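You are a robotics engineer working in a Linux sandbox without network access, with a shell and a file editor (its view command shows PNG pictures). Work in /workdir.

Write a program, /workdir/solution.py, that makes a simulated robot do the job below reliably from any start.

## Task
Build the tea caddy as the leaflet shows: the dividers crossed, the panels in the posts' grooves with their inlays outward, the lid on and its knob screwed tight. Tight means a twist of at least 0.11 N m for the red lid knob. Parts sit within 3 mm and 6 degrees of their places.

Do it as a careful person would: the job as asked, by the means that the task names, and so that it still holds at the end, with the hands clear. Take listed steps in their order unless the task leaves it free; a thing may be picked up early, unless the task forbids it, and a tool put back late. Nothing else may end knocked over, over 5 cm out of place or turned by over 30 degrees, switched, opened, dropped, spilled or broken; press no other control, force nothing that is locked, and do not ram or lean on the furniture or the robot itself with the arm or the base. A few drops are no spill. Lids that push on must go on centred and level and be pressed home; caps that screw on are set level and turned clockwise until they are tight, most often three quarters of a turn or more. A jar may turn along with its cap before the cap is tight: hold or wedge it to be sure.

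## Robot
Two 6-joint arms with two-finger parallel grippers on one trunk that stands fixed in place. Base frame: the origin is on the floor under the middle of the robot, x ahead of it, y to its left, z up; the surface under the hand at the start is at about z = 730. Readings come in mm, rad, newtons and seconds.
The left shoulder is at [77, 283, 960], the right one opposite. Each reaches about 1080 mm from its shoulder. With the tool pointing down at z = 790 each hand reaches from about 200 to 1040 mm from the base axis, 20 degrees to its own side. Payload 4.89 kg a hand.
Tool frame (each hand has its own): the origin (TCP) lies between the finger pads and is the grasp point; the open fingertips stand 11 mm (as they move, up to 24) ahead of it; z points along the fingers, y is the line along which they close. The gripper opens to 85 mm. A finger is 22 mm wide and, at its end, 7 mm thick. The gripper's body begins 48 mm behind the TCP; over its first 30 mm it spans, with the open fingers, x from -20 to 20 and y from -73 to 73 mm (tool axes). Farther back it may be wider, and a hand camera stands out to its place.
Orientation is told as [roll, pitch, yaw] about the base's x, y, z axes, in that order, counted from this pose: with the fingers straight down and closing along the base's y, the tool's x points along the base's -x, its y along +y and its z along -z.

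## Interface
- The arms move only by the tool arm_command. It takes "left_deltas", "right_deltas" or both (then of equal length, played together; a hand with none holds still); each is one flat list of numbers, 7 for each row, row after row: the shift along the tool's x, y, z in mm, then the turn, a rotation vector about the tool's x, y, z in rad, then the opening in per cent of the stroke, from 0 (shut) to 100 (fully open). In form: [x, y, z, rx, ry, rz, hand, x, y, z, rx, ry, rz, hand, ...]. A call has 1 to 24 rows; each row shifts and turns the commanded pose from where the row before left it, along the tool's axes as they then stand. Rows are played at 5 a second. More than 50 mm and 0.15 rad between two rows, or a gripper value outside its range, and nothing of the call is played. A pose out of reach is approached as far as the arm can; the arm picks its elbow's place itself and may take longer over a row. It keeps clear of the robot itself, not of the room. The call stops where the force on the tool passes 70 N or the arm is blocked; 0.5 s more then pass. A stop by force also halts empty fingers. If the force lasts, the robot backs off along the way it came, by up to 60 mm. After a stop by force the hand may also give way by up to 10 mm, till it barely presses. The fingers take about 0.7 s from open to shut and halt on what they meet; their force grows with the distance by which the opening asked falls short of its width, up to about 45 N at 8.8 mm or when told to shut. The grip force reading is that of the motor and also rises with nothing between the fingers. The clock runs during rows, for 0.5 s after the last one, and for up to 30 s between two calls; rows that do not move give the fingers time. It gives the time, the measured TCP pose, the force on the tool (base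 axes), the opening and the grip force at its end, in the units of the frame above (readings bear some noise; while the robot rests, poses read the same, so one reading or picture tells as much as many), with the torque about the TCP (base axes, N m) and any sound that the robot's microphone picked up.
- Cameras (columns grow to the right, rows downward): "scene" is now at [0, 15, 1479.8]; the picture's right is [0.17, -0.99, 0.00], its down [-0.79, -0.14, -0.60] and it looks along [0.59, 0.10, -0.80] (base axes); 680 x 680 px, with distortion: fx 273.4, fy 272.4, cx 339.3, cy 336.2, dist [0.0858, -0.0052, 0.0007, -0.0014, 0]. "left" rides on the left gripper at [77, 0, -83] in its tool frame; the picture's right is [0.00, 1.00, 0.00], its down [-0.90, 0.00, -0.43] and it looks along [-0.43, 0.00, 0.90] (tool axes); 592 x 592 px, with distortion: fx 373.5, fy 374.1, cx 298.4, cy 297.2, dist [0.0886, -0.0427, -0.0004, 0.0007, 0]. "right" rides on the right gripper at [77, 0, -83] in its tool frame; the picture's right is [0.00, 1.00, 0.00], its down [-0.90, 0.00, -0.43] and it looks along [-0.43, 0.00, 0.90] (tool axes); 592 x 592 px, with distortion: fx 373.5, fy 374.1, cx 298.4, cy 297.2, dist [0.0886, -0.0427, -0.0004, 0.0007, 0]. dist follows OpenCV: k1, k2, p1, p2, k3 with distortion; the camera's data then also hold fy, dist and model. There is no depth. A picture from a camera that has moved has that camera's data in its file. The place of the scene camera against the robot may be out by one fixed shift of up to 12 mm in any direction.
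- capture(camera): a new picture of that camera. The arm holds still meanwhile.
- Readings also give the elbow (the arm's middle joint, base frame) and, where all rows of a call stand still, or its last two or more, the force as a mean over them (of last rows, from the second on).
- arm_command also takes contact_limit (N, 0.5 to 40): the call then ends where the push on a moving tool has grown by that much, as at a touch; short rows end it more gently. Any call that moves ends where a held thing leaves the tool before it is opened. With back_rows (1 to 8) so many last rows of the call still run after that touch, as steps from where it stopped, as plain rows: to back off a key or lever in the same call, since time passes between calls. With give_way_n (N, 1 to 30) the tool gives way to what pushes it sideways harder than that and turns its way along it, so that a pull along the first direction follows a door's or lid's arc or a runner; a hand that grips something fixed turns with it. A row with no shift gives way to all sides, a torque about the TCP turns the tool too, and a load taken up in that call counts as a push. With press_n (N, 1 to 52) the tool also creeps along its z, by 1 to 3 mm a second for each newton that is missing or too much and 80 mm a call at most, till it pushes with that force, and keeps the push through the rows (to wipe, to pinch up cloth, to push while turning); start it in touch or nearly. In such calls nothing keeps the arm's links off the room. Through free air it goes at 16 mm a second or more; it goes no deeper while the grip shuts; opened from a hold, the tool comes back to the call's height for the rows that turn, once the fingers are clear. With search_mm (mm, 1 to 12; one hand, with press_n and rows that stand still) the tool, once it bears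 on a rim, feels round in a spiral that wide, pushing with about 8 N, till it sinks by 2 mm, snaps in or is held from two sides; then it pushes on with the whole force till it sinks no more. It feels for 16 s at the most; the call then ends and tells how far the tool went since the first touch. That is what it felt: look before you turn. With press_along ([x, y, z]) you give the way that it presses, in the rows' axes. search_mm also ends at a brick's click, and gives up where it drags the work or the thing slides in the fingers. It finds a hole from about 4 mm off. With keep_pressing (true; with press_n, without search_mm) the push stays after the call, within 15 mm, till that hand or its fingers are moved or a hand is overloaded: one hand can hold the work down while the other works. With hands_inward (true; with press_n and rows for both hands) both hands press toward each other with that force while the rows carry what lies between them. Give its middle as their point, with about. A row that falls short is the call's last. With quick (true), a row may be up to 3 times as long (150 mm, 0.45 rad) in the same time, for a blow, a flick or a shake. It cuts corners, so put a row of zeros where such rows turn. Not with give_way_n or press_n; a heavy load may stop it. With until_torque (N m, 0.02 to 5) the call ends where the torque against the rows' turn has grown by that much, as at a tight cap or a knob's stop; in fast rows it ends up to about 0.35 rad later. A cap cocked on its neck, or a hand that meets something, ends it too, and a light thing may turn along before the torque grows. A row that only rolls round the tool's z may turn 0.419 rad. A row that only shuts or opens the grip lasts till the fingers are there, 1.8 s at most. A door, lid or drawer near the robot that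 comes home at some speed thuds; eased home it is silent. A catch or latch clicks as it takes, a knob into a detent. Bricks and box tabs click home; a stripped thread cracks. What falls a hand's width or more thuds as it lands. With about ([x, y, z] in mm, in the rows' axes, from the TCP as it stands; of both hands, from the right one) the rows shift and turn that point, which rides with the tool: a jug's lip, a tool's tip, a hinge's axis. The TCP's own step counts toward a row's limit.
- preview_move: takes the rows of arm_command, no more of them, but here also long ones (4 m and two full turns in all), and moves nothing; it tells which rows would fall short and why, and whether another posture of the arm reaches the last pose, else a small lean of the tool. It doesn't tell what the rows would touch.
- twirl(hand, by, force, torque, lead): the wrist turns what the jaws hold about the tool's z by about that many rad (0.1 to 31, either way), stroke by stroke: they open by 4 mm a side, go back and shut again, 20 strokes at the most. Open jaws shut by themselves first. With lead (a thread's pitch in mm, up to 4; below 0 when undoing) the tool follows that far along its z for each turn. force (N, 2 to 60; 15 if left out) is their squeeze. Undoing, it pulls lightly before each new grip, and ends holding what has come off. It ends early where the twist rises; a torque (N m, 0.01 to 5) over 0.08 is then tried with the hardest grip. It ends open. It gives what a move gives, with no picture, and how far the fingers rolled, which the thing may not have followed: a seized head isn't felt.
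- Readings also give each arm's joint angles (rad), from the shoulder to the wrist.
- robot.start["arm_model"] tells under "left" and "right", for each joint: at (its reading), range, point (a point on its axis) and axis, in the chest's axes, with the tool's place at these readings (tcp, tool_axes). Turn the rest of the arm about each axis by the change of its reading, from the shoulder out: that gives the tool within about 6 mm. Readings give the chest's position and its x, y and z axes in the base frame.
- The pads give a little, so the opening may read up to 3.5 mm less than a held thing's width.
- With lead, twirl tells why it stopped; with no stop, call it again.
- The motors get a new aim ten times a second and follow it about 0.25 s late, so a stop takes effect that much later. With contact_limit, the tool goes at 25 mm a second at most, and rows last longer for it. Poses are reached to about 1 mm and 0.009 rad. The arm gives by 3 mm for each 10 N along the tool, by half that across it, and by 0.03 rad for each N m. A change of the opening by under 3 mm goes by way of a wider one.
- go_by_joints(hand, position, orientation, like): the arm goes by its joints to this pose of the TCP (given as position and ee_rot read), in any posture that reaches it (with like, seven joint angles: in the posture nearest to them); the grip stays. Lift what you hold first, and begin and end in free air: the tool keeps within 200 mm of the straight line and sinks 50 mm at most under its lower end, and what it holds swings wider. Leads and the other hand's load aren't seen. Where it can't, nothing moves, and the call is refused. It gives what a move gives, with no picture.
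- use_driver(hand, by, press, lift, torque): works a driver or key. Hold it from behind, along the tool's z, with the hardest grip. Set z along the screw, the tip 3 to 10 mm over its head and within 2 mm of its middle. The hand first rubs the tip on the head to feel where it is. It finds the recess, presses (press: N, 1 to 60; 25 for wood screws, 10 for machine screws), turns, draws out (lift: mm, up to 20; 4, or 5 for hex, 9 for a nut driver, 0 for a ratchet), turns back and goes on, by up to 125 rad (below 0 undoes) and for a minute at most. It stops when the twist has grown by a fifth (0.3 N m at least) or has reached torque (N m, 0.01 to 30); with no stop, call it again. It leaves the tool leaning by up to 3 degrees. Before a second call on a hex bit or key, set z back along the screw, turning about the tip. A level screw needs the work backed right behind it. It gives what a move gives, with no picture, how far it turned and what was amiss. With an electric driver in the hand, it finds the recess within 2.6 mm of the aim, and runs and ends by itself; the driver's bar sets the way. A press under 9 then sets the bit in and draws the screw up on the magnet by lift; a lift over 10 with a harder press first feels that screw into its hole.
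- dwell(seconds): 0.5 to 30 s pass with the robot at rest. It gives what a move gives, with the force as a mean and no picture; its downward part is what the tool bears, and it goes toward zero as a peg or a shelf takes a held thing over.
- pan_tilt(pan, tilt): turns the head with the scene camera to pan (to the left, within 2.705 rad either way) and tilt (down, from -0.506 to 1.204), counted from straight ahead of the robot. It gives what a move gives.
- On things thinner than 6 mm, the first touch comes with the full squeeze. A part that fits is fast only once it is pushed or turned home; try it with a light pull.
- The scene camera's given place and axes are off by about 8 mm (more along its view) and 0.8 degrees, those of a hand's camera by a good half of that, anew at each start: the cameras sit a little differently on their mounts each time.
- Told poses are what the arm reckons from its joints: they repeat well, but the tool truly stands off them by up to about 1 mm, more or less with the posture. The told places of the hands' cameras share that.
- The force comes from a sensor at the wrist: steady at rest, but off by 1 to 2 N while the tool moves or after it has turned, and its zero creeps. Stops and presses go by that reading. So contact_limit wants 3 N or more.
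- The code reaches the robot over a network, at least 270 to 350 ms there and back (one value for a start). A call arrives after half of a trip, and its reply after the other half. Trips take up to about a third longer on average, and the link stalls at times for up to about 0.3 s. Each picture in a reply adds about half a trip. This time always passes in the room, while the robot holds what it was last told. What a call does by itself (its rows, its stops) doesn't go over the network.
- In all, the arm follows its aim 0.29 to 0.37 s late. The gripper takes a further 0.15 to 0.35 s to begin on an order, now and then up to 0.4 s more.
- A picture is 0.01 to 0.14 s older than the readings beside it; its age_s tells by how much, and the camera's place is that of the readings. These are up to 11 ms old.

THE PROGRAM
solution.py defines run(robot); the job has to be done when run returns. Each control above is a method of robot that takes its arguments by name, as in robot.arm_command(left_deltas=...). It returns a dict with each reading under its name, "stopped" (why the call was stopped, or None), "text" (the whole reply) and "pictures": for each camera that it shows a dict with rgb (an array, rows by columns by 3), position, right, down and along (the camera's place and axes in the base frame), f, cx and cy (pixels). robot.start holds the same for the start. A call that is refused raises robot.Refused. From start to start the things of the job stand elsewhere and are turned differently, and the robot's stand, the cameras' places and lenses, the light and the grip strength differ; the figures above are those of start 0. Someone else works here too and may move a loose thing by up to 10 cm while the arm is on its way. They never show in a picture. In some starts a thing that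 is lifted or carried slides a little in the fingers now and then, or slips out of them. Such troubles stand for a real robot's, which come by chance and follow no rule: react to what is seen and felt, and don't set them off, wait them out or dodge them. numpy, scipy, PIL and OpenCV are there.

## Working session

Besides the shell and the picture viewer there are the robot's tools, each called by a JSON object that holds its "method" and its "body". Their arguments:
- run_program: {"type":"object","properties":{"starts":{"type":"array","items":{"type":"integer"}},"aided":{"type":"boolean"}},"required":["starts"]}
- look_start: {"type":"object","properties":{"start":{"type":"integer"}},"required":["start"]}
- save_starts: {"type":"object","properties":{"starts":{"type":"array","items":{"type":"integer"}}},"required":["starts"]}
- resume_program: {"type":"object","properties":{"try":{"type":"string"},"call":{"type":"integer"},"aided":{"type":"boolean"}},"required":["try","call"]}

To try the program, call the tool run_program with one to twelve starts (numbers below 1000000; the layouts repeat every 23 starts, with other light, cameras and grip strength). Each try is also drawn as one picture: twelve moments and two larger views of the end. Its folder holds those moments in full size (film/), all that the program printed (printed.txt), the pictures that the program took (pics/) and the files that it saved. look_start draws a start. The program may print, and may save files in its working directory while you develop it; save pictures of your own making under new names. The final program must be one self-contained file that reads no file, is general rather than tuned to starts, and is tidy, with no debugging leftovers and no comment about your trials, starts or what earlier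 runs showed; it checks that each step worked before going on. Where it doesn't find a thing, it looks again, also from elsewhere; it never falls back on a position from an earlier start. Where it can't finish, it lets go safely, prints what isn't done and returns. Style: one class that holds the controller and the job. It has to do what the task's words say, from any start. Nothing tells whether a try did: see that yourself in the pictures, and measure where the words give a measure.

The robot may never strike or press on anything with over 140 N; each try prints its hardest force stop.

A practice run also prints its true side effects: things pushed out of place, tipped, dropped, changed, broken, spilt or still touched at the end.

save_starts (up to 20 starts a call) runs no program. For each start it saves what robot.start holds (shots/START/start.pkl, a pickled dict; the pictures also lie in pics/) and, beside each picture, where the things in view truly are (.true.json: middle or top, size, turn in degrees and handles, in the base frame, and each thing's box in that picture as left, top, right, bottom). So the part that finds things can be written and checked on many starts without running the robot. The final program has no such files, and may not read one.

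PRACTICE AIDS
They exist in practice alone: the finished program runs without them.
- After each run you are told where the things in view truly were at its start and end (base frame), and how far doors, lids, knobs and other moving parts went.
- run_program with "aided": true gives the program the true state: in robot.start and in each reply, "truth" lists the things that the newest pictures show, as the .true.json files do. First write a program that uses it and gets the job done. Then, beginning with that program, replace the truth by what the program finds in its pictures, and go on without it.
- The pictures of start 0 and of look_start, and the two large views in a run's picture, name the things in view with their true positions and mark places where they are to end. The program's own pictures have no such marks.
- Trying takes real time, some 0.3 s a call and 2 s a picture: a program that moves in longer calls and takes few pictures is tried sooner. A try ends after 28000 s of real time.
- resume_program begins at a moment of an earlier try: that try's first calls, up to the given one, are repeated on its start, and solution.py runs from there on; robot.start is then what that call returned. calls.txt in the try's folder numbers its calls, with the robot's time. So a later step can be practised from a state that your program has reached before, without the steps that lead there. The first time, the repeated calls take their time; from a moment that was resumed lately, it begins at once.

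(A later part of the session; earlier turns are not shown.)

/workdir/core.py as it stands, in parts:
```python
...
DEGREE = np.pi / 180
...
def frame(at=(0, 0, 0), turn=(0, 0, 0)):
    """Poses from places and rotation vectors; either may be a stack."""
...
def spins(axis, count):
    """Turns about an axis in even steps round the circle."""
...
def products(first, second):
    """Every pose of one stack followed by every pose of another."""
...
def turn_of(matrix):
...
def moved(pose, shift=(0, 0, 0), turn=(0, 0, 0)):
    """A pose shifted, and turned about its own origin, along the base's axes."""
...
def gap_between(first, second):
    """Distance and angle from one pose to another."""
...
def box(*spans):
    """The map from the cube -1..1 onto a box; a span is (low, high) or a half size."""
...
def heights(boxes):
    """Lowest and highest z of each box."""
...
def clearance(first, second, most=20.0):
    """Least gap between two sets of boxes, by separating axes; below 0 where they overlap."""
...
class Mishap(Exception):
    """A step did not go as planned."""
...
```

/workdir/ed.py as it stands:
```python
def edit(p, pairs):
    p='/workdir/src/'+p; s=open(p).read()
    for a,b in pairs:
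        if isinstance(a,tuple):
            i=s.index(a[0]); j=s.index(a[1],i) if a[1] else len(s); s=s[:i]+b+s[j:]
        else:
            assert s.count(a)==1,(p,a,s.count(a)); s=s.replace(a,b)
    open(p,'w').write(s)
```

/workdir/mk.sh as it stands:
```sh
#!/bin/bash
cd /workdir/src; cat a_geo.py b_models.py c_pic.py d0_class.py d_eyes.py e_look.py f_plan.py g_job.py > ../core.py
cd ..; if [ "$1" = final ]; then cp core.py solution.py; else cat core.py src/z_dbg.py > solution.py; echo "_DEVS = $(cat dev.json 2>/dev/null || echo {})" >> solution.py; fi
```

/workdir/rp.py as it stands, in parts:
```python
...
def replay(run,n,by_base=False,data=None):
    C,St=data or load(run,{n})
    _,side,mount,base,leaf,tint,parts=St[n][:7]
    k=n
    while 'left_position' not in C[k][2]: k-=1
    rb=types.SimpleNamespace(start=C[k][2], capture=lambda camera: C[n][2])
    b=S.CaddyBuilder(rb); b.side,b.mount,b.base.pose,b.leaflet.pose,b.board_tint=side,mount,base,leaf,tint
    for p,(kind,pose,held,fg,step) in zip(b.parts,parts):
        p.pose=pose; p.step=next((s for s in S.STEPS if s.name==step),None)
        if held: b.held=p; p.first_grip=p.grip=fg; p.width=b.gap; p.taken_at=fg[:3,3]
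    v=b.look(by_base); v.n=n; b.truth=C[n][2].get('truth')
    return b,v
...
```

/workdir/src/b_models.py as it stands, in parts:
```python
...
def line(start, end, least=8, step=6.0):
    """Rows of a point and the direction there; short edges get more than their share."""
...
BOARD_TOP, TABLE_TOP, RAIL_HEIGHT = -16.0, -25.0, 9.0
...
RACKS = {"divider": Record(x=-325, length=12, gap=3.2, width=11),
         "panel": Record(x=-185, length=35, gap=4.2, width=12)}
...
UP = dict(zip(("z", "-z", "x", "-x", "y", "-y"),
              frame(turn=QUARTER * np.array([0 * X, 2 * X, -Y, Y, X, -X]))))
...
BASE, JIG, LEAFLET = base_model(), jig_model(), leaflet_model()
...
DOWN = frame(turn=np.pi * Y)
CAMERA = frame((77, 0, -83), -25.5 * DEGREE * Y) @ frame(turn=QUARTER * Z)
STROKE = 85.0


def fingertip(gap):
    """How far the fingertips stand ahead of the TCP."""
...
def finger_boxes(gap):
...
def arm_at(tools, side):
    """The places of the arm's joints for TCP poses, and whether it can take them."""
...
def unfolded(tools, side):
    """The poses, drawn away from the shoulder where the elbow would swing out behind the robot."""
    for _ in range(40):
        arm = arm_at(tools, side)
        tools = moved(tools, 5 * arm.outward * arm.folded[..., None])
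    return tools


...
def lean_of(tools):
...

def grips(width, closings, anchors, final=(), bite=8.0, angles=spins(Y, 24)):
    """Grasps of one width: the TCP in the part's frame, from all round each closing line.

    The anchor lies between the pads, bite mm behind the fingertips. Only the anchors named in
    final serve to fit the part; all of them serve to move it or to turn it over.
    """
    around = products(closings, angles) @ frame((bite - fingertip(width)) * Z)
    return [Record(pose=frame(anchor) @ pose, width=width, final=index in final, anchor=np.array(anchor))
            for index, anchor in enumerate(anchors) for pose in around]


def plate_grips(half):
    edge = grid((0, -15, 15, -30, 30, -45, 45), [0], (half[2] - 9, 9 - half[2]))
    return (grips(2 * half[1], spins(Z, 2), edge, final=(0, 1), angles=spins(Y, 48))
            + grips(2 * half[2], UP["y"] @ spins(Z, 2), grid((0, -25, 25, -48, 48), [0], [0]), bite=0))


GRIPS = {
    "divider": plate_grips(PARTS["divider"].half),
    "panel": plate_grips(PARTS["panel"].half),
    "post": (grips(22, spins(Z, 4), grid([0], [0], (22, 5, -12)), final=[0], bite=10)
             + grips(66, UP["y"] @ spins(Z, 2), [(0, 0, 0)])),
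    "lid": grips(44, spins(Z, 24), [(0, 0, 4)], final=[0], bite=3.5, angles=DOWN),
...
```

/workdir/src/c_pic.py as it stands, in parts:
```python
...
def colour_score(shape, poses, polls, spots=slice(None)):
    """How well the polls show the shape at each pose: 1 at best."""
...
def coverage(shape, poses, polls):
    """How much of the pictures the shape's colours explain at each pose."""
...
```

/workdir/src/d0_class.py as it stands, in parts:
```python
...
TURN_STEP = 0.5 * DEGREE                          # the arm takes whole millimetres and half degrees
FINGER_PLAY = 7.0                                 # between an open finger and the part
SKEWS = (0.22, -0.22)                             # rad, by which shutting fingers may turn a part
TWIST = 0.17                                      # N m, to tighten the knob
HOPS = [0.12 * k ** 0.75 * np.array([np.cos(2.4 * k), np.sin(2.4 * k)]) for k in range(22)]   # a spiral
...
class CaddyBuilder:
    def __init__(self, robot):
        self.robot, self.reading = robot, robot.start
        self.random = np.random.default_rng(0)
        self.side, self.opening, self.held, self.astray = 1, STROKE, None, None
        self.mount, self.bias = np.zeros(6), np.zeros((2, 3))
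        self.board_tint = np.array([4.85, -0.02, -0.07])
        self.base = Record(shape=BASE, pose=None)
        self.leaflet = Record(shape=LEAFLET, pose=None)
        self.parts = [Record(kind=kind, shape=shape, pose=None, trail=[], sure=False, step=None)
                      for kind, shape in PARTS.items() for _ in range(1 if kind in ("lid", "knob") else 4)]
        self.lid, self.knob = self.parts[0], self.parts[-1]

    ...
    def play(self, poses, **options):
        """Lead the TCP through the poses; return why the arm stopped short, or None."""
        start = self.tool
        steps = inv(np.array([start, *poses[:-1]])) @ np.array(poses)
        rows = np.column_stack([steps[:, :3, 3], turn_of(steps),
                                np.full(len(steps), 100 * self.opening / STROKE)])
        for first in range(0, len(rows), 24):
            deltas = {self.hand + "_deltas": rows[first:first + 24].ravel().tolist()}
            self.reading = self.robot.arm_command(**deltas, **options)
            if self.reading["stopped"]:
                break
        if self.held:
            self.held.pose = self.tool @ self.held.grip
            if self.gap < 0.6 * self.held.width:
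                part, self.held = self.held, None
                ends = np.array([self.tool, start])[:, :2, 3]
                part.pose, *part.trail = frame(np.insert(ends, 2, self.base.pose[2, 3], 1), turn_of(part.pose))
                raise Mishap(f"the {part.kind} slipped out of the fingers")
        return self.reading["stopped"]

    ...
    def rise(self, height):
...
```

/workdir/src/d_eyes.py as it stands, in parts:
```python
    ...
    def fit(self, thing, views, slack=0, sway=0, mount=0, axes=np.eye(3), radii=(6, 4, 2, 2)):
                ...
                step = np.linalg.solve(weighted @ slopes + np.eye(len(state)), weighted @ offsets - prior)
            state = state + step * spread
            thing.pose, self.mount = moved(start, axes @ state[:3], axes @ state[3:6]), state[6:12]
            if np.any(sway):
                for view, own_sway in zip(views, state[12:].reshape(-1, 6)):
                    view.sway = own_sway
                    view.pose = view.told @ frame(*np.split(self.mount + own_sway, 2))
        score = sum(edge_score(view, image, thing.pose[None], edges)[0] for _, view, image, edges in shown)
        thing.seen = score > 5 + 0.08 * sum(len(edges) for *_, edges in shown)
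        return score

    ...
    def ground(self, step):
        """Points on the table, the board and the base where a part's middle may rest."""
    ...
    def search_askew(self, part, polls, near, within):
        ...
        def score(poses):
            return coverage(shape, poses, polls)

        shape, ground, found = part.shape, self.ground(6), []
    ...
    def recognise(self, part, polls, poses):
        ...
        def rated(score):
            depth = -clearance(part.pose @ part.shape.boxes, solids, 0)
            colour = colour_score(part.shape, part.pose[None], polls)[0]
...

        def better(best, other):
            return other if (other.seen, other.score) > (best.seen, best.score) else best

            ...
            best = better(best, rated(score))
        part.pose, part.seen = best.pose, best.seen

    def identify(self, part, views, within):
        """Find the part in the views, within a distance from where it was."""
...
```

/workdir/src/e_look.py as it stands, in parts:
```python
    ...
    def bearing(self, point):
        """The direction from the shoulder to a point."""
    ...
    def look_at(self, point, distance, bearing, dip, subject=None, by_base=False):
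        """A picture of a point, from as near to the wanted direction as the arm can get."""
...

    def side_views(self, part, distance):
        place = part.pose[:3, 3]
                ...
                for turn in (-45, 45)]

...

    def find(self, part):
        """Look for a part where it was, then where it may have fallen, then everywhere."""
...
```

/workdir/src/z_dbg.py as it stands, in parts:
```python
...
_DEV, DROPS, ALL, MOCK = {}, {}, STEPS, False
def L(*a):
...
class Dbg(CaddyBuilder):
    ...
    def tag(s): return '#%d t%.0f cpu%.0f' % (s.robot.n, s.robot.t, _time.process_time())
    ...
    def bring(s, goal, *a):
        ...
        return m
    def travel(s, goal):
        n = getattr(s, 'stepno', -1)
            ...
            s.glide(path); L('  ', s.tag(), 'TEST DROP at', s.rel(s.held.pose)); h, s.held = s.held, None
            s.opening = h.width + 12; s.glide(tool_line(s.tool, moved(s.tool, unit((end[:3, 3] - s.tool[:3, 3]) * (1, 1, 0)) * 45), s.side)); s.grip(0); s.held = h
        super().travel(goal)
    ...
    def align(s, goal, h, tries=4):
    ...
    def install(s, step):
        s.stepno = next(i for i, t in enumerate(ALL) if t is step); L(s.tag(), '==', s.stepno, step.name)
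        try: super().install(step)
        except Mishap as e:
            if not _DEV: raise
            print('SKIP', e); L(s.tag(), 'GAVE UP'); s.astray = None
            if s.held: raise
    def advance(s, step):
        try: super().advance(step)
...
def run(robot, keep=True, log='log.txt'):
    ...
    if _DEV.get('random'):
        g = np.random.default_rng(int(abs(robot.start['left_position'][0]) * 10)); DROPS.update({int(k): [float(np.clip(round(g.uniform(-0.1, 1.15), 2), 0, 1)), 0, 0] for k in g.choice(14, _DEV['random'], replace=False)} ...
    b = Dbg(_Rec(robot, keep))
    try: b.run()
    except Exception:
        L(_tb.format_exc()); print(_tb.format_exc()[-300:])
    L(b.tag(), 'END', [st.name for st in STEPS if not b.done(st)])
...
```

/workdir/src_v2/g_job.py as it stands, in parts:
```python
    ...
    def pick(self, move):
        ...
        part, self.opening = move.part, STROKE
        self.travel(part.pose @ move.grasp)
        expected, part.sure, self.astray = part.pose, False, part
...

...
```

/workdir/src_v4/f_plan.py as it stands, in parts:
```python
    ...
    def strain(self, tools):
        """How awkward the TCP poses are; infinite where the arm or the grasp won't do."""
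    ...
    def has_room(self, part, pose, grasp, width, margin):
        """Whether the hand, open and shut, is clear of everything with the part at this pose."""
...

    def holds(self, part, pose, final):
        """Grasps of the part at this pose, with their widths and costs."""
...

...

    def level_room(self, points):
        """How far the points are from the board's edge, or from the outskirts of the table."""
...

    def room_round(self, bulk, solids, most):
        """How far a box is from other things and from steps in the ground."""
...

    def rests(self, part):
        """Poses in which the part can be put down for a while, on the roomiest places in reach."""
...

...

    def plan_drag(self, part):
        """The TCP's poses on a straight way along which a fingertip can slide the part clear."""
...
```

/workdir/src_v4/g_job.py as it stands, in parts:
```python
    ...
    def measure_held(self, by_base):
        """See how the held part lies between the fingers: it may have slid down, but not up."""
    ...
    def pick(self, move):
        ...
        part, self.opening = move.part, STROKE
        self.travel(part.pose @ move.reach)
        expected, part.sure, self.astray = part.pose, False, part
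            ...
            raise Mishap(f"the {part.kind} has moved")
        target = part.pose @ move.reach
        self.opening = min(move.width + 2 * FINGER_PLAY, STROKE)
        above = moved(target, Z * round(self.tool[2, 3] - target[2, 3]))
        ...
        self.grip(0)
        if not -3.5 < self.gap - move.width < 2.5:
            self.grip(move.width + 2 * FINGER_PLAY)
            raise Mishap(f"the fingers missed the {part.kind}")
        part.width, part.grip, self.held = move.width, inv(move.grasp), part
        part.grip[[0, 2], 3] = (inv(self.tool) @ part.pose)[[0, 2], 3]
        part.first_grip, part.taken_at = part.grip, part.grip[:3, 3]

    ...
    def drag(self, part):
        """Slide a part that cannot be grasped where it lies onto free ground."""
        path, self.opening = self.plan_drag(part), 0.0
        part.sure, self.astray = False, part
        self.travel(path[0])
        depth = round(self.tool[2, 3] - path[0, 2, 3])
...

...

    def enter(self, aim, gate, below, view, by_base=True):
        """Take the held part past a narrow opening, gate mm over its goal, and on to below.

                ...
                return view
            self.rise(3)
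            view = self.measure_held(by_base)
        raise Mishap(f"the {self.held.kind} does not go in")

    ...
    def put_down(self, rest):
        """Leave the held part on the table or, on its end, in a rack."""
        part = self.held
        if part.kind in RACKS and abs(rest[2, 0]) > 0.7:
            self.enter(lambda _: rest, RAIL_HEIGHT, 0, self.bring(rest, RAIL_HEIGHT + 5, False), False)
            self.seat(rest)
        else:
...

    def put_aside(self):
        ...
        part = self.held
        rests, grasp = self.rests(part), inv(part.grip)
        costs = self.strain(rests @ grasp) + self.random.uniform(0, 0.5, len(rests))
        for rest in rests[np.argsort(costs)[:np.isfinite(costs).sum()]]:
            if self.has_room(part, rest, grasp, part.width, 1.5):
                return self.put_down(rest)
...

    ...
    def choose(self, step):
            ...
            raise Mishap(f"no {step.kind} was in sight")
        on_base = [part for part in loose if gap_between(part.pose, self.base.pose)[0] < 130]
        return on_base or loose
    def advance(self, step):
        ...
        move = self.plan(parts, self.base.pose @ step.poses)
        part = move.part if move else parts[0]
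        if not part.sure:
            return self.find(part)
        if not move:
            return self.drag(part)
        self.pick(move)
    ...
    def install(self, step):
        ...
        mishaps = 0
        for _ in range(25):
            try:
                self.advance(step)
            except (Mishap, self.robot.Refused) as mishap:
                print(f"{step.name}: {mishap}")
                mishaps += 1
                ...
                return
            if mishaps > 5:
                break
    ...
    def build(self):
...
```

View /workdir/m1.png

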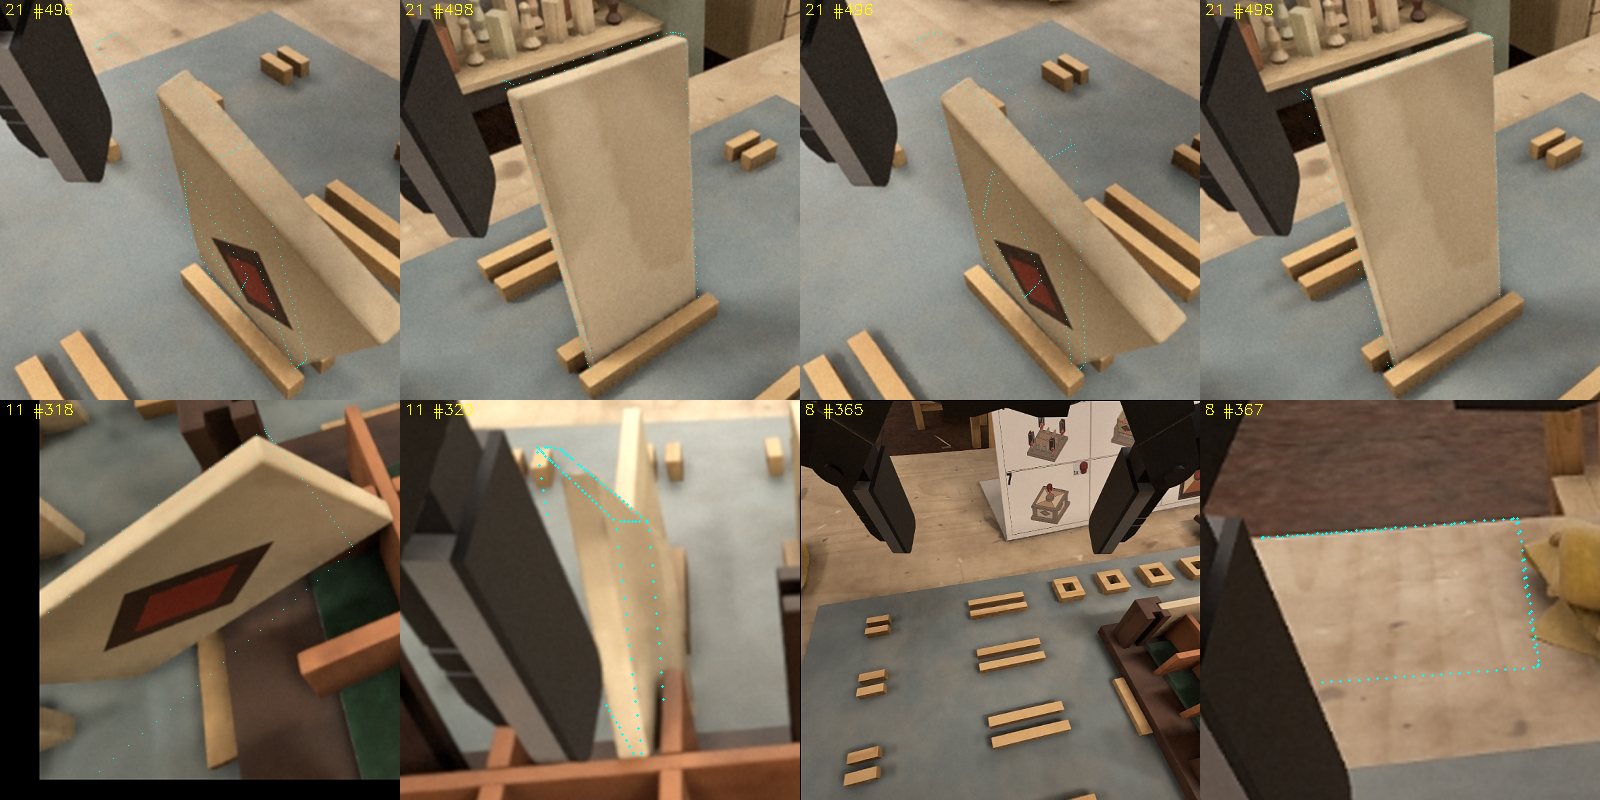

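```bash
cd /workdir; python3 - <<'E'
from ed import edit
edit('b_models.py',[
(("def grips(width","def plate_grips("),'''def grips(width, closings, anchors, final=(), bite=8.0, angles=spins(Y, 24), least=None):
    """Grasps of one width: the TCP in the part's frame, from all round each closing line.

    The anchor lies between the pads, bite mm behind the fingertips. Only the anchors named in
    final serve to fit the part; all of them serve to move it or to turn it over. least is the
    width that is left if the part turns between the fingers.
    """
    around = products(closings, angles) @ frame((bite - fingertip(width)) * Z)
    return [Record(pose=frame(anchor) @ pose, width=width, least=least or width, final=index in final,
                   anchor=np.array(anchor))
            for index, anchor in enumerate(anchors) for pose in around]


def squeezes(part, skew, depth):
    """Grasps across a leaning part with level fingers, whose tips go this deep below its middle."""
    half, upright = part.shape.half, frame(turn=-turn_of(part.pose))
    length = np.eye(3)[half.argmax()]
    heading = part.pose[:3, :3] @ length
    closings = upright @ frame(turn=(np.arctan2(heading[1], heading[0]) + skew) * Z) @ spins(Z, 2)
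    width, height = 2 * (half * (1 - length)) @ abs(closings[0, :3, 1:3])
    if width > STROKE - 2 * FINGER_PLAY:
        return []
    return grips(width + 22 * abs(skew), closings, np.outer((0, -0.4, 0.4, -0.8, 0.8), half * length),
                 bite=depth * height / 2, least=2 * half.min())


'''),
("STROKE = 85.0\n","STROKE = 85.0\nFINGER_PLAY = 7.0                                 # between an open finger and the part\n"),
])
edit('d0_class.py',[
("FINGER_PLAY = 7.0                                 # between an open finger and the part\n",""),
("SKEWS = (0.22, -0.22)                             # rad, by which shutting fingers may turn a part\n",
 "SKEWS = (0, 0.22, -0.22)                          # rad, by which shutting fingers may turn a part\n"),
("trail=[], sure=False, step=None)","trail=[], sure=False, misses=0, step=None)"),
("self.gap < 0.6 * self.held.width","self.gap < 0.6 * self.held.least"),
])
edit('d_eyes.py',[
("""        thing.seen = score > 5 + 0.08 * sum(len(edges) for *_, edges in shown)
""","""        thing.quality = (score - 5) / (1 + sum(len(edges) for *_, edges in shown))
        thing.seen = thing.quality > 0.08
"""),
("""            return coverage(shape, poses, polls)
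""","""            sunk = poses[:, 2, 3] - abs(poses[:, 2, :3]) @ shape.half < self.base.pose[2, 3] + TABLE_TOP - 2
            return coverage(shape, poses, polls) - 9 * sunk
"""),
(("            depth = -clearance(part.pose","        def better("),'''            gap = clearance(part.pose @ part.shape.boxes, solids, 5)
            colour = colour_score(part.shape, part.pose[None], polls)[0]
            score += 60 * coverage(part.shape, part.pose[None], polls)[0] - 3 * max(abs(gap) - 1, 0)
            return Record(pose=part.pose, seen=part.seen and abs(gap) < 3 and colour > 0.1, score=score,
                          quality=part.quality)

'''),
("part.pose, part.seen = best.pose, best.seen\n","part.pose, part.seen, part.quality = best.pose, best.seen, best.quality\n"),
])
edit('e_look.py',[
(("    def side_views(","    def find(self"),'''    def side_views(self, part, distance, turn=0):
        place = part.pose[:3, 3]
        return [self.look_at(place, distance, self.bearing(place) + side * DEGREE, 52 * DEGREE, part)
                for side in (turn - 45, turn + 45)]

    def find_near(self, part):
        """Look closely at a part from two sides; if it has strayed, first from afar and from more."""
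        rounds, views = [(190, 120, 0.25), (300, 250, np.inf), (190, 120, 0.25), (220, 80, 0.15)], []
        for distance, within, enough in rounds[part is self.astray:]:
            known = part.pose
            views += self.side_views(part, distance, self.random.uniform(-40, 40) if views else 0)
            self.identify(part, views, within)
            part.sure = part.seen and part.quality > enough and gap_between(part.pose, known)[0] < 50
            if not part.seen:
                part.pose = known
            if part.sure or not part.seen and distance > 200:
                return

'''),
])
edit('f_plan.py',[
(("    def holds(self","    def level_room("),'''    def holds(self, part, pose, options, final):
        """Those of the grasps that suit the part at this pose, with their costs.

        The choice gets more random each time the fingers miss the part.
        """
        tools = pose @ np.reshape([grip.pose for grip in options], (-1, 4, 4))
        level = abs(tools[:, 2, 1]) * [grip.width for grip in options] < 4
        keep = np.flatnonzero(level & (lean_of(tools) < (10 if final else 50) * DEGREE))
        options, tools = [options[i] for i in keep], tools[keep]
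        if not options:
            return options, tools, np.zeros(0)
        tips = heights(tools[:, None] @ np.array([finger_boxes(grip.width)[0] for grip in options])[:, None])
        own = pose @ part.shape.boxes
        floor = heights(own)[0].min() - clearance(own, self.base.pose @ JIG.boxes[:2], 0)
        lift = np.maximum(floor + 1.7 - tips[0][:, 0], 0)
        tools = moved(tools, np.outer(lift, Z))
        anchors = np.array([grip.anchor for grip in options]) @ pose[:3, :3].T
        costs = (self.strain(tools) + norm(anchors[:, :2], axis=1) / 20 - anchors[:, 2] / 30 + lift / 10
                 + [grip.width / 40 + self.random.uniform(0, 3 * part.misses) for grip in options])
        return options, inv(pose) @ tools, costs

    def moves(self, part, pose, targets, options, margin, final=False):
        """Ways to take the part from this pose to the targets, one for each target, best first."""
        options, grasps, costs = self.holds(part, pose, options, final)
        usable = np.argsort(costs)[:min(np.isfinite(costs).sum(), 150)]
        if not len(usable) or not len(targets):
            return
        tools = targets @ grasps[usable, None]
        total = costs[usable, None] + self.strain(tools)
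        if final:
            total[lean_of(tools) > 10 * DEGREE] = np.inf
        free, served = {}, set()
        for flat in np.argsort(total, axis=None)[:min(np.isfinite(total).sum(), 3000)]:
            row, target = divmod(flat, len(targets))
            grasp, grip = grasps[usable[row]], options[usable[row]]
            if row not in free:
                free[row] = self.has_room(part, pose, grasp, grip.width, margin)
            if (free[row] and target not in served
                    and self.has_room(part, targets[target], grasp, grip.width, margin)):
                served.add(target)
                yield Record(part=part, grasp=grasp, width=grip.width, least=grip.least,
                             target=targets[target], final=final, cost=total[row, target])

'''),
(("    def rests(self","    def plan_drag("),'''    def rests(self, part, attitudes=None):
        """Poses in which the part can be put down for a while, on the roomiest places in reach."""
        half, solids, places = part.shape.half, self.solids(part), self.ground(20)
        reach = arm_at(frame(places + 60 * Z) @ DOWN, self.side).reach
        places, reach = places[abs(reach - 520) < 250], reach[abs(reach - 520) < 250]
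        room = [clearance(frame(place)[None] @ box(1, 1, (1, 70)), solids[2:], 90) for place in places]
        worth = np.minimum(room, self.level_room(places) + 20) - ((reach - 540) / 50) ** 2
        lying = np.array([frame(Z * (abs(turn[2, :3]) @ half), turn_of(turn))
                          for turn in attitudes or [UP[up] for up in part.shape.stands]])
        poses = []
        for _ in range(5):
            spot = places[worth.argmax()]
            worth[norm(places - spot, axis=1) < 70] = -np.inf
            if len(poses) < 50 * len(lying):
                poses += [pose for pose in frame(spot) @ products(spins(Z, 24), lying)
                          if self.room_round(pose @ box(*half), solids, 13) > 12]
        return np.reshape(poses, (-1, 4, 4))

    def plan(self, parts, goals):
        """The first move of the shortest chain that takes one of the parts to a goal, or None."""
        def turnovers(part, poses):
            """The least number of rests that the part needs to come to stand as at the goal."""
            upright = np.max(poses[..., 2, :3] @ goals[:, 2, :3].T, -1)
            flat = (part.kind in RACKS) & (abs(poses[..., 2, 1]) > 0.7)
            return np.where(flat, 2, np.round(1 - upright))

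        def first_move(part, pose, depth, margin):
            options = GRIPS[part.kind]
            if turnovers(part, pose) > depth:
                return None
            if not depth:
                options = [grip for grip in options if grip.final]
                return next(self.moves(part, pose, goals, options, margin, final=True), None)
            if id(part) not in rests:
                rests[id(part)] = self.rests(part)
            targets = rests[id(part)][turnovers(part, rests[id(part)]) < depth]
            for move in islice(self.moves(part, pose, targets, options, margin), 40 // depth):
                if first_move(part, move.target, depth - 1, margin):
                    return move
            return None

        rests = {}
        for depth, margin in product(range(4), (4, 1.5)):
            if found := [move for part in parts if (move := first_move(part, part.pose, depth, margin))]:
                return min(found, key=lambda move: move.cost)
        return None

    def plan_rescue(self, part):
        """A move that takes a leaning or hemmed-in part to free ground just as it lies, or None."""
        targets = self.rests(part, [part.pose])
        for depth, skew in product((1.2, 0.8, 0.4), SKEWS):
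            for move in self.moves(part, part.pose, targets, squeezes(part, skew, depth), 1.5):
                return move
        return None

'''),
])
edit('g_job.py',[
("self.travel(part.pose @ move.reach)","self.travel(part.pose @ move.grasp)"),
("        target = part.pose @ move.reach\n","        target, part.misses = part.pose @ move.grasp, part.misses + 1\n"),
("""        if not -3.5 < self.gap - move.width < 2.5:""","""        if not move.least - 3.5 < self.gap < move.width + 2.5:"""),
("        part.width, part.grip, self.held = move.width, inv(move.grasp), part\n","        part.least, part.grip, part.misses, self.held = move.least, inv(move.grasp), 0, part\n"),
("""        path, self.opening = self.plan_drag(part), 0.0
        part.sure, self.astray = False, part
""","""        part.sure, part.misses, self.astray = False, 0, part
        path, self.opening = self.plan_drag(part), 0.0
"""),
("""        part, self.held = self.held, None
        self.grip(part.width + 2 * FINGER_PLAY)
""","""        self.held = None
        self.grip(self.gap + 2 * FINGER_PLAY)
"""),
("""        \"\"\"Leave the held part on the table or, on its end, in a rack.\"\"\"
        part = self.held
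        if part.kind in RACKS and abs(rest[2, 0]) > 0.7:
            self.enter(lambda _: rest, RAIL_HEIGHT, 0, self.bring(rest, RAIL_HEIGHT + 5, False), False)
""","""        \"\"\"Leave the held part on level ground; a plate that is to stand on its end is set plumb.\"\"\"
        part = self.held
        if part.kind in RACKS and abs(rest[2, 0]) > 0.999:
            self.bring(rest, 12, False)
            self.align(rest, 6)
"""),
("def enter(self, aim, gate, below, view, by_base=True):","def enter(self, aim, gate, below, view):"),
("""            self.rise(3)
            view = self.measure_held(by_base)""","""            self.rise(3)
            view = self.measure_held(True)"""),
("""        rests, grasp = self.rests(part), inv(part.grip)
""","""        rests, grasp = np.vstack([self.rests(part), self.rests(part, [part.pose])]), inv(part.grip)
"""),
("self.has_room(part, rest, grasp, part.width, 1.5)","self.has_room(part, rest, grasp, self.gap, 1.5)"),
("[0] < 130]","[0] < 160]"),
("""        part = move.part if move else parts[0]
        if not part.sure:
            return self.find(part)
        if not move:
""","""        part = move.part if move else parts[self.random.integers(len(parts))]
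        if not part.sure:
            return self.find(part)
        if part.misses > 2 or not (move := move or self.plan_rescue(part)):
"""),
("for _ in range(25):","for _ in range(40):"),("if mishaps > 5:","if mishaps > 9:"),
("""            except (Mishap, self.robot.Refused) as mishap:
                print(f"Stopped: {mishap}")""","""            except Exception as trouble:
                print(f"Stopped: {trouble}")"""),
])
edit('z_dbg.py',[("""    def advance(s, step):""","""    def build(s):
        try: super().build()
        except Exception: L(_tb.format_exc()); raise
    def advance(s, step):"""),
("s.opening = h.width + 12","s.opening = s.gap + 12"),
("""    def travel(s, goal):""","""    def plan_rescue(s, part):
        m = super().plan_rescue(part); L('  ', s.tag(), 'RESCUE', m is not None); return m
    def travel(s, goal):""")])
E
./mk.sh; export OMP_NUM_THREADS=1; sed -i 's/p.width=b.gap/p.least=b.gap/' rp.py; (python3 t20.py 3 11 14 21 8 22 24 27 15 16 > /tmp/a.txt 2>&1) & python3 mock.py 7; wait; cat /tmp/a.txt; grep -E "MISHAP|recog|Trace|Error|stock" /tmp/mock7.txt | cut -c1-170 | head -30
```

```text
The caddy is built.
7 sim 753 s, 405 calls, cpu 84, picks 19, minc 99.0 14
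8 3_27 [365, 367] panel guess off 467: !697.9 !697.6 !701.9 n104 q0.27 c0.46 v0.29 2.0s
11 6_50 [318, 320] panel guess off 93: 1.6 0.8 0.7 n247 q0.37 c0.71 v0.39 2.7s
14 6_50 [525, 527] knob guess off 185: 7.3 2.5 3.3 n62 q0.36 c0.68 v0.41 1.4s
15 6_51 [81, 83] divider guess off 104: !51.5 37.8 1.2 n397 q0.44 c0.48 v0.33 3.5s
16 6_51 [346, 348] post guess off 42: 1.0 1.0 1.0 n483 q0.42 c0.64 v0.50 6.2s
21 6_53 [496, 498] panel guess off 21: !27.9 !17.4 !3.0 n312 q0.08 c0.50 v0.30 3.0s
22 6_53 [617, 619] knob guess off 330: !855.4 !854.5 849.0 n50 q0.35 c0.20 v0.07 1.8s
24 6_55 [55, 57] divider guess off 5: 0.7 0.7 0.7 n448 q0.39 c0.79 v0.52 3.6s
27 6_58 [43, 45] divider guess off 121: 1.0 0.9 0.9 n337 q0.42 c0.10 v0.14 2.9s
     #31 t47 cpu5 recognise lid 1 [380.78 -32.93   0.64] [  0.08   0.09 -70.02] up [-0.  0.  1.] seen True q 0.43 c 0.86 
     #31 t47 cpu6 recognise panel 1 [-184.75  138.78   11.89] [-0.1   0.03  0.01] up [-0. -0.  1.] seen True q 0.33 c 0.90 
     #31 t47 cpu6 recognise panel 1 [-184.72  -64.88   11.9 ] [-0.06 -0.04 -0.06] up [ 0. -0.  1.] seen True q 0.34 c 0.89 
     #31 t47 cpu6 recognise panel 1 [-184.73    2.99   11.96] [-0.07  0.01  0.04] up [-0. -0.  1.] seen True q 0.38 c 0.83 
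     #31 t47 cpu7 recognise panel 1 [-184.74   70.86   11.98] [-0.1   0.04  0.04] up [-0. -0.  1.] seen True q 0.39 c 0.80 
     #31 t47 cpu7 recognise divider 1 [-324.56  138.88    3.88] [179.84  -0.03   0.12] up [ 0.  0. -1.] seen True q 0.38 c 0.91 
     #31 t47 cpu8 recognise divider 1 [-324.53   70.86    4.02] [179.85   0.09  -0.13] up [-0.  0. -1.] seen True q 0.36 c 0.89 
     #31 t47 cpu8 recognise divider 1 [-324.62  -64.84    3.92] [ 0.16 -0.01 -0.01] up [0. 0. 1.] seen True q 0.36 c 0.89 
     #31 t47 cpu9 recognise divider 1 [-324.56    3.04    3.94] [-0.02 -0.01 -0.04] up [ 0. -0.  1.] seen True q 0.36 c 0.88 
     #31 t47 cpu10 recognise post 1 [  64.79 -132.71    7.91] [ -0.08   0.11 -16.89] up [-0. -0.  1.] seen True q 0.35 c 0.93 
     #31 t47 cpu12 recognise post 1 [ -88.78 -127.75    7.8 ] [ -0.18  -0.01 130.99] up [-0. -0.  1.] seen True q 0.42 c 0.93 
     #31 t47 cpu13 recognise post 1 [-219.63  239.64    7.81] [ -0.04  -0.34 -52.87] up [0.01 0.   1.  ] seen True q 0.31 c 0.92 
     #31 t47 cpu15 recognise post 1 [153.81 126.86  16.69] [-0.22  0.11 96.21] up [-0. -0.  1.] seen True q 0.38 c 0.94 
     #31 t47 cpu16 recognise knob 3 [274.89 129.07  -1.38] [ 0.48  0.81 86.02] up [-0.    0.01  1.  ] seen True q 0.48 c 0.82 
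#31 t47 cpu16 stock: missing [] leaflet [ 45.97 287.37]
     #46 t78 cpu20 recognise divider 6 [179.9  -42.04   3.78] [ -0.04   0.05 179.97] up [-0.  0.  1.] seen True q 0.39 c 0.83 
     #50 t85 cpu24 recognise divider 6 [179.87 -41.99   3.8 ] [  0.    -0.23 179.93] up [ 0. -0.  1.] seen True q 0.40 c 0.91 
     #82 t138 cpu29 recognise divider 6 [180.07 -41.94   3.79] [   0.02   -0.25 -179.94] up [-0.  0.  1.] seen True q 0.39 c 0.83 
     #86 t146 cpu33 recognise divider 6 [180.05 -41.94   3.78] [-0.17  0.01  0.04] up [-0. -0.  1.] seen True q 0.40 c 0.91 
     #118 t199 cpu38 recognise divider 6 [179.98 -42.26   3.7 ] [  -0.07 -179.86   -0.1 ] up [ 0.  0. -1.] seen True q 0.40 c 0.83 
     #122 t206 cpu41 recognise divider 6 [179.96 -42.26   3.68] [  -0.03 -179.92   -0.06] up [ 0.  0. -1.] seen True q 0.42 c 0.91 
     #156 t267 cpu46 recognise divider 6 [180.03 -41.68   3.67] [-179.98   -0.06    0.1 ] up [-0. -0. -1.] seen True q 0.40 c 0.83 
     #160 t274 cpu49 recognise divider 6 [180.02 -41.68   3.66] [   0.07 -179.97    0.  ] up [ 0. -0. -1.] seen True q 0.41 c 0.91 
     #183 t313 cpu53 recognise post 2 [  65.11 -133.04    7.9 ] [ -0.08  -0.19 -16.88] up [ 0. -0.  1.] seen True q 0.37 c 0.82 
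     #204 t344 cpu57 recognise post 2 [ -88.94 -127.97    7.88] [ -0.12  -0.17 130.91] up [-0. -0.  1.] seen True q 0.43 c 0.82 
     #225 t375 cpu60 recognise post 2 [154.13 126.97  16.9 ] [-0.14 -0.11 96.08] up [-0. -0.  1.] seen True q 0.40 c 0.83 
     #246 t409 cpu64 recognise post 2 [-219.84  239.98    7.88] [ -0.1   -0.16 -52.98] up [ 0. -0.  1.] seen True q 0.36 c 0.83 
     #341 t559 cpu73 recognise lid 2 [381.02 -33.05   0.91] [  0.02  -0.02 -70.  ] up [0. 0. 1.] seen True q 0.43 c 0.83 
     #362 t593 cpu77 recognise knob 4 [274.92 128.92  -0.96] [ -0.03   0.61 119.5 ] up [-0.    0.01  1.  ] seen True q 0.46 c 0.74 
```

```bash
cd /workdir; python3 - <<'E'
from ed import edit
edit('z_dbg.py',[(("        g = np.random.default_rng(int(abs","    b = Dbg("),"""        g = np.random.default_rng(int(abs(robot.start['left_position'][0]) * 10))
        for k in [*g.choice(4, 2, replace=False), *g.choice([8, 9, 10, 11], 2, replace=False), g.choice([4, 5, 6, 7])][:_DEV['random']]:
            DROPS[int(k)] = [float(round(g.choice([g.uniform(0, 0.15), g.uniform(0, 1), g.uniform(0.85, 1)], p=[.4, .45, .15]), 2)), 0, 0]
        L(DROPS)
"""),
("""        try: super().install(step)
        except Mishap as e:
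            if not _DEV: raise
            print('SKIP', e); L(s.tag(), 'GAVE UP'); s.astray = None
            if s.held: raise
""","""        if s.stepno > _DEV.get('upto', 99): raise Mishap('dev end')
        super().install(step)
""")])
E
echo '{"any": {"random": 5, "upto": 11}}' > dev.json; ./mk.sh; python3 -c "import solution"
```

```text
(no output)
```

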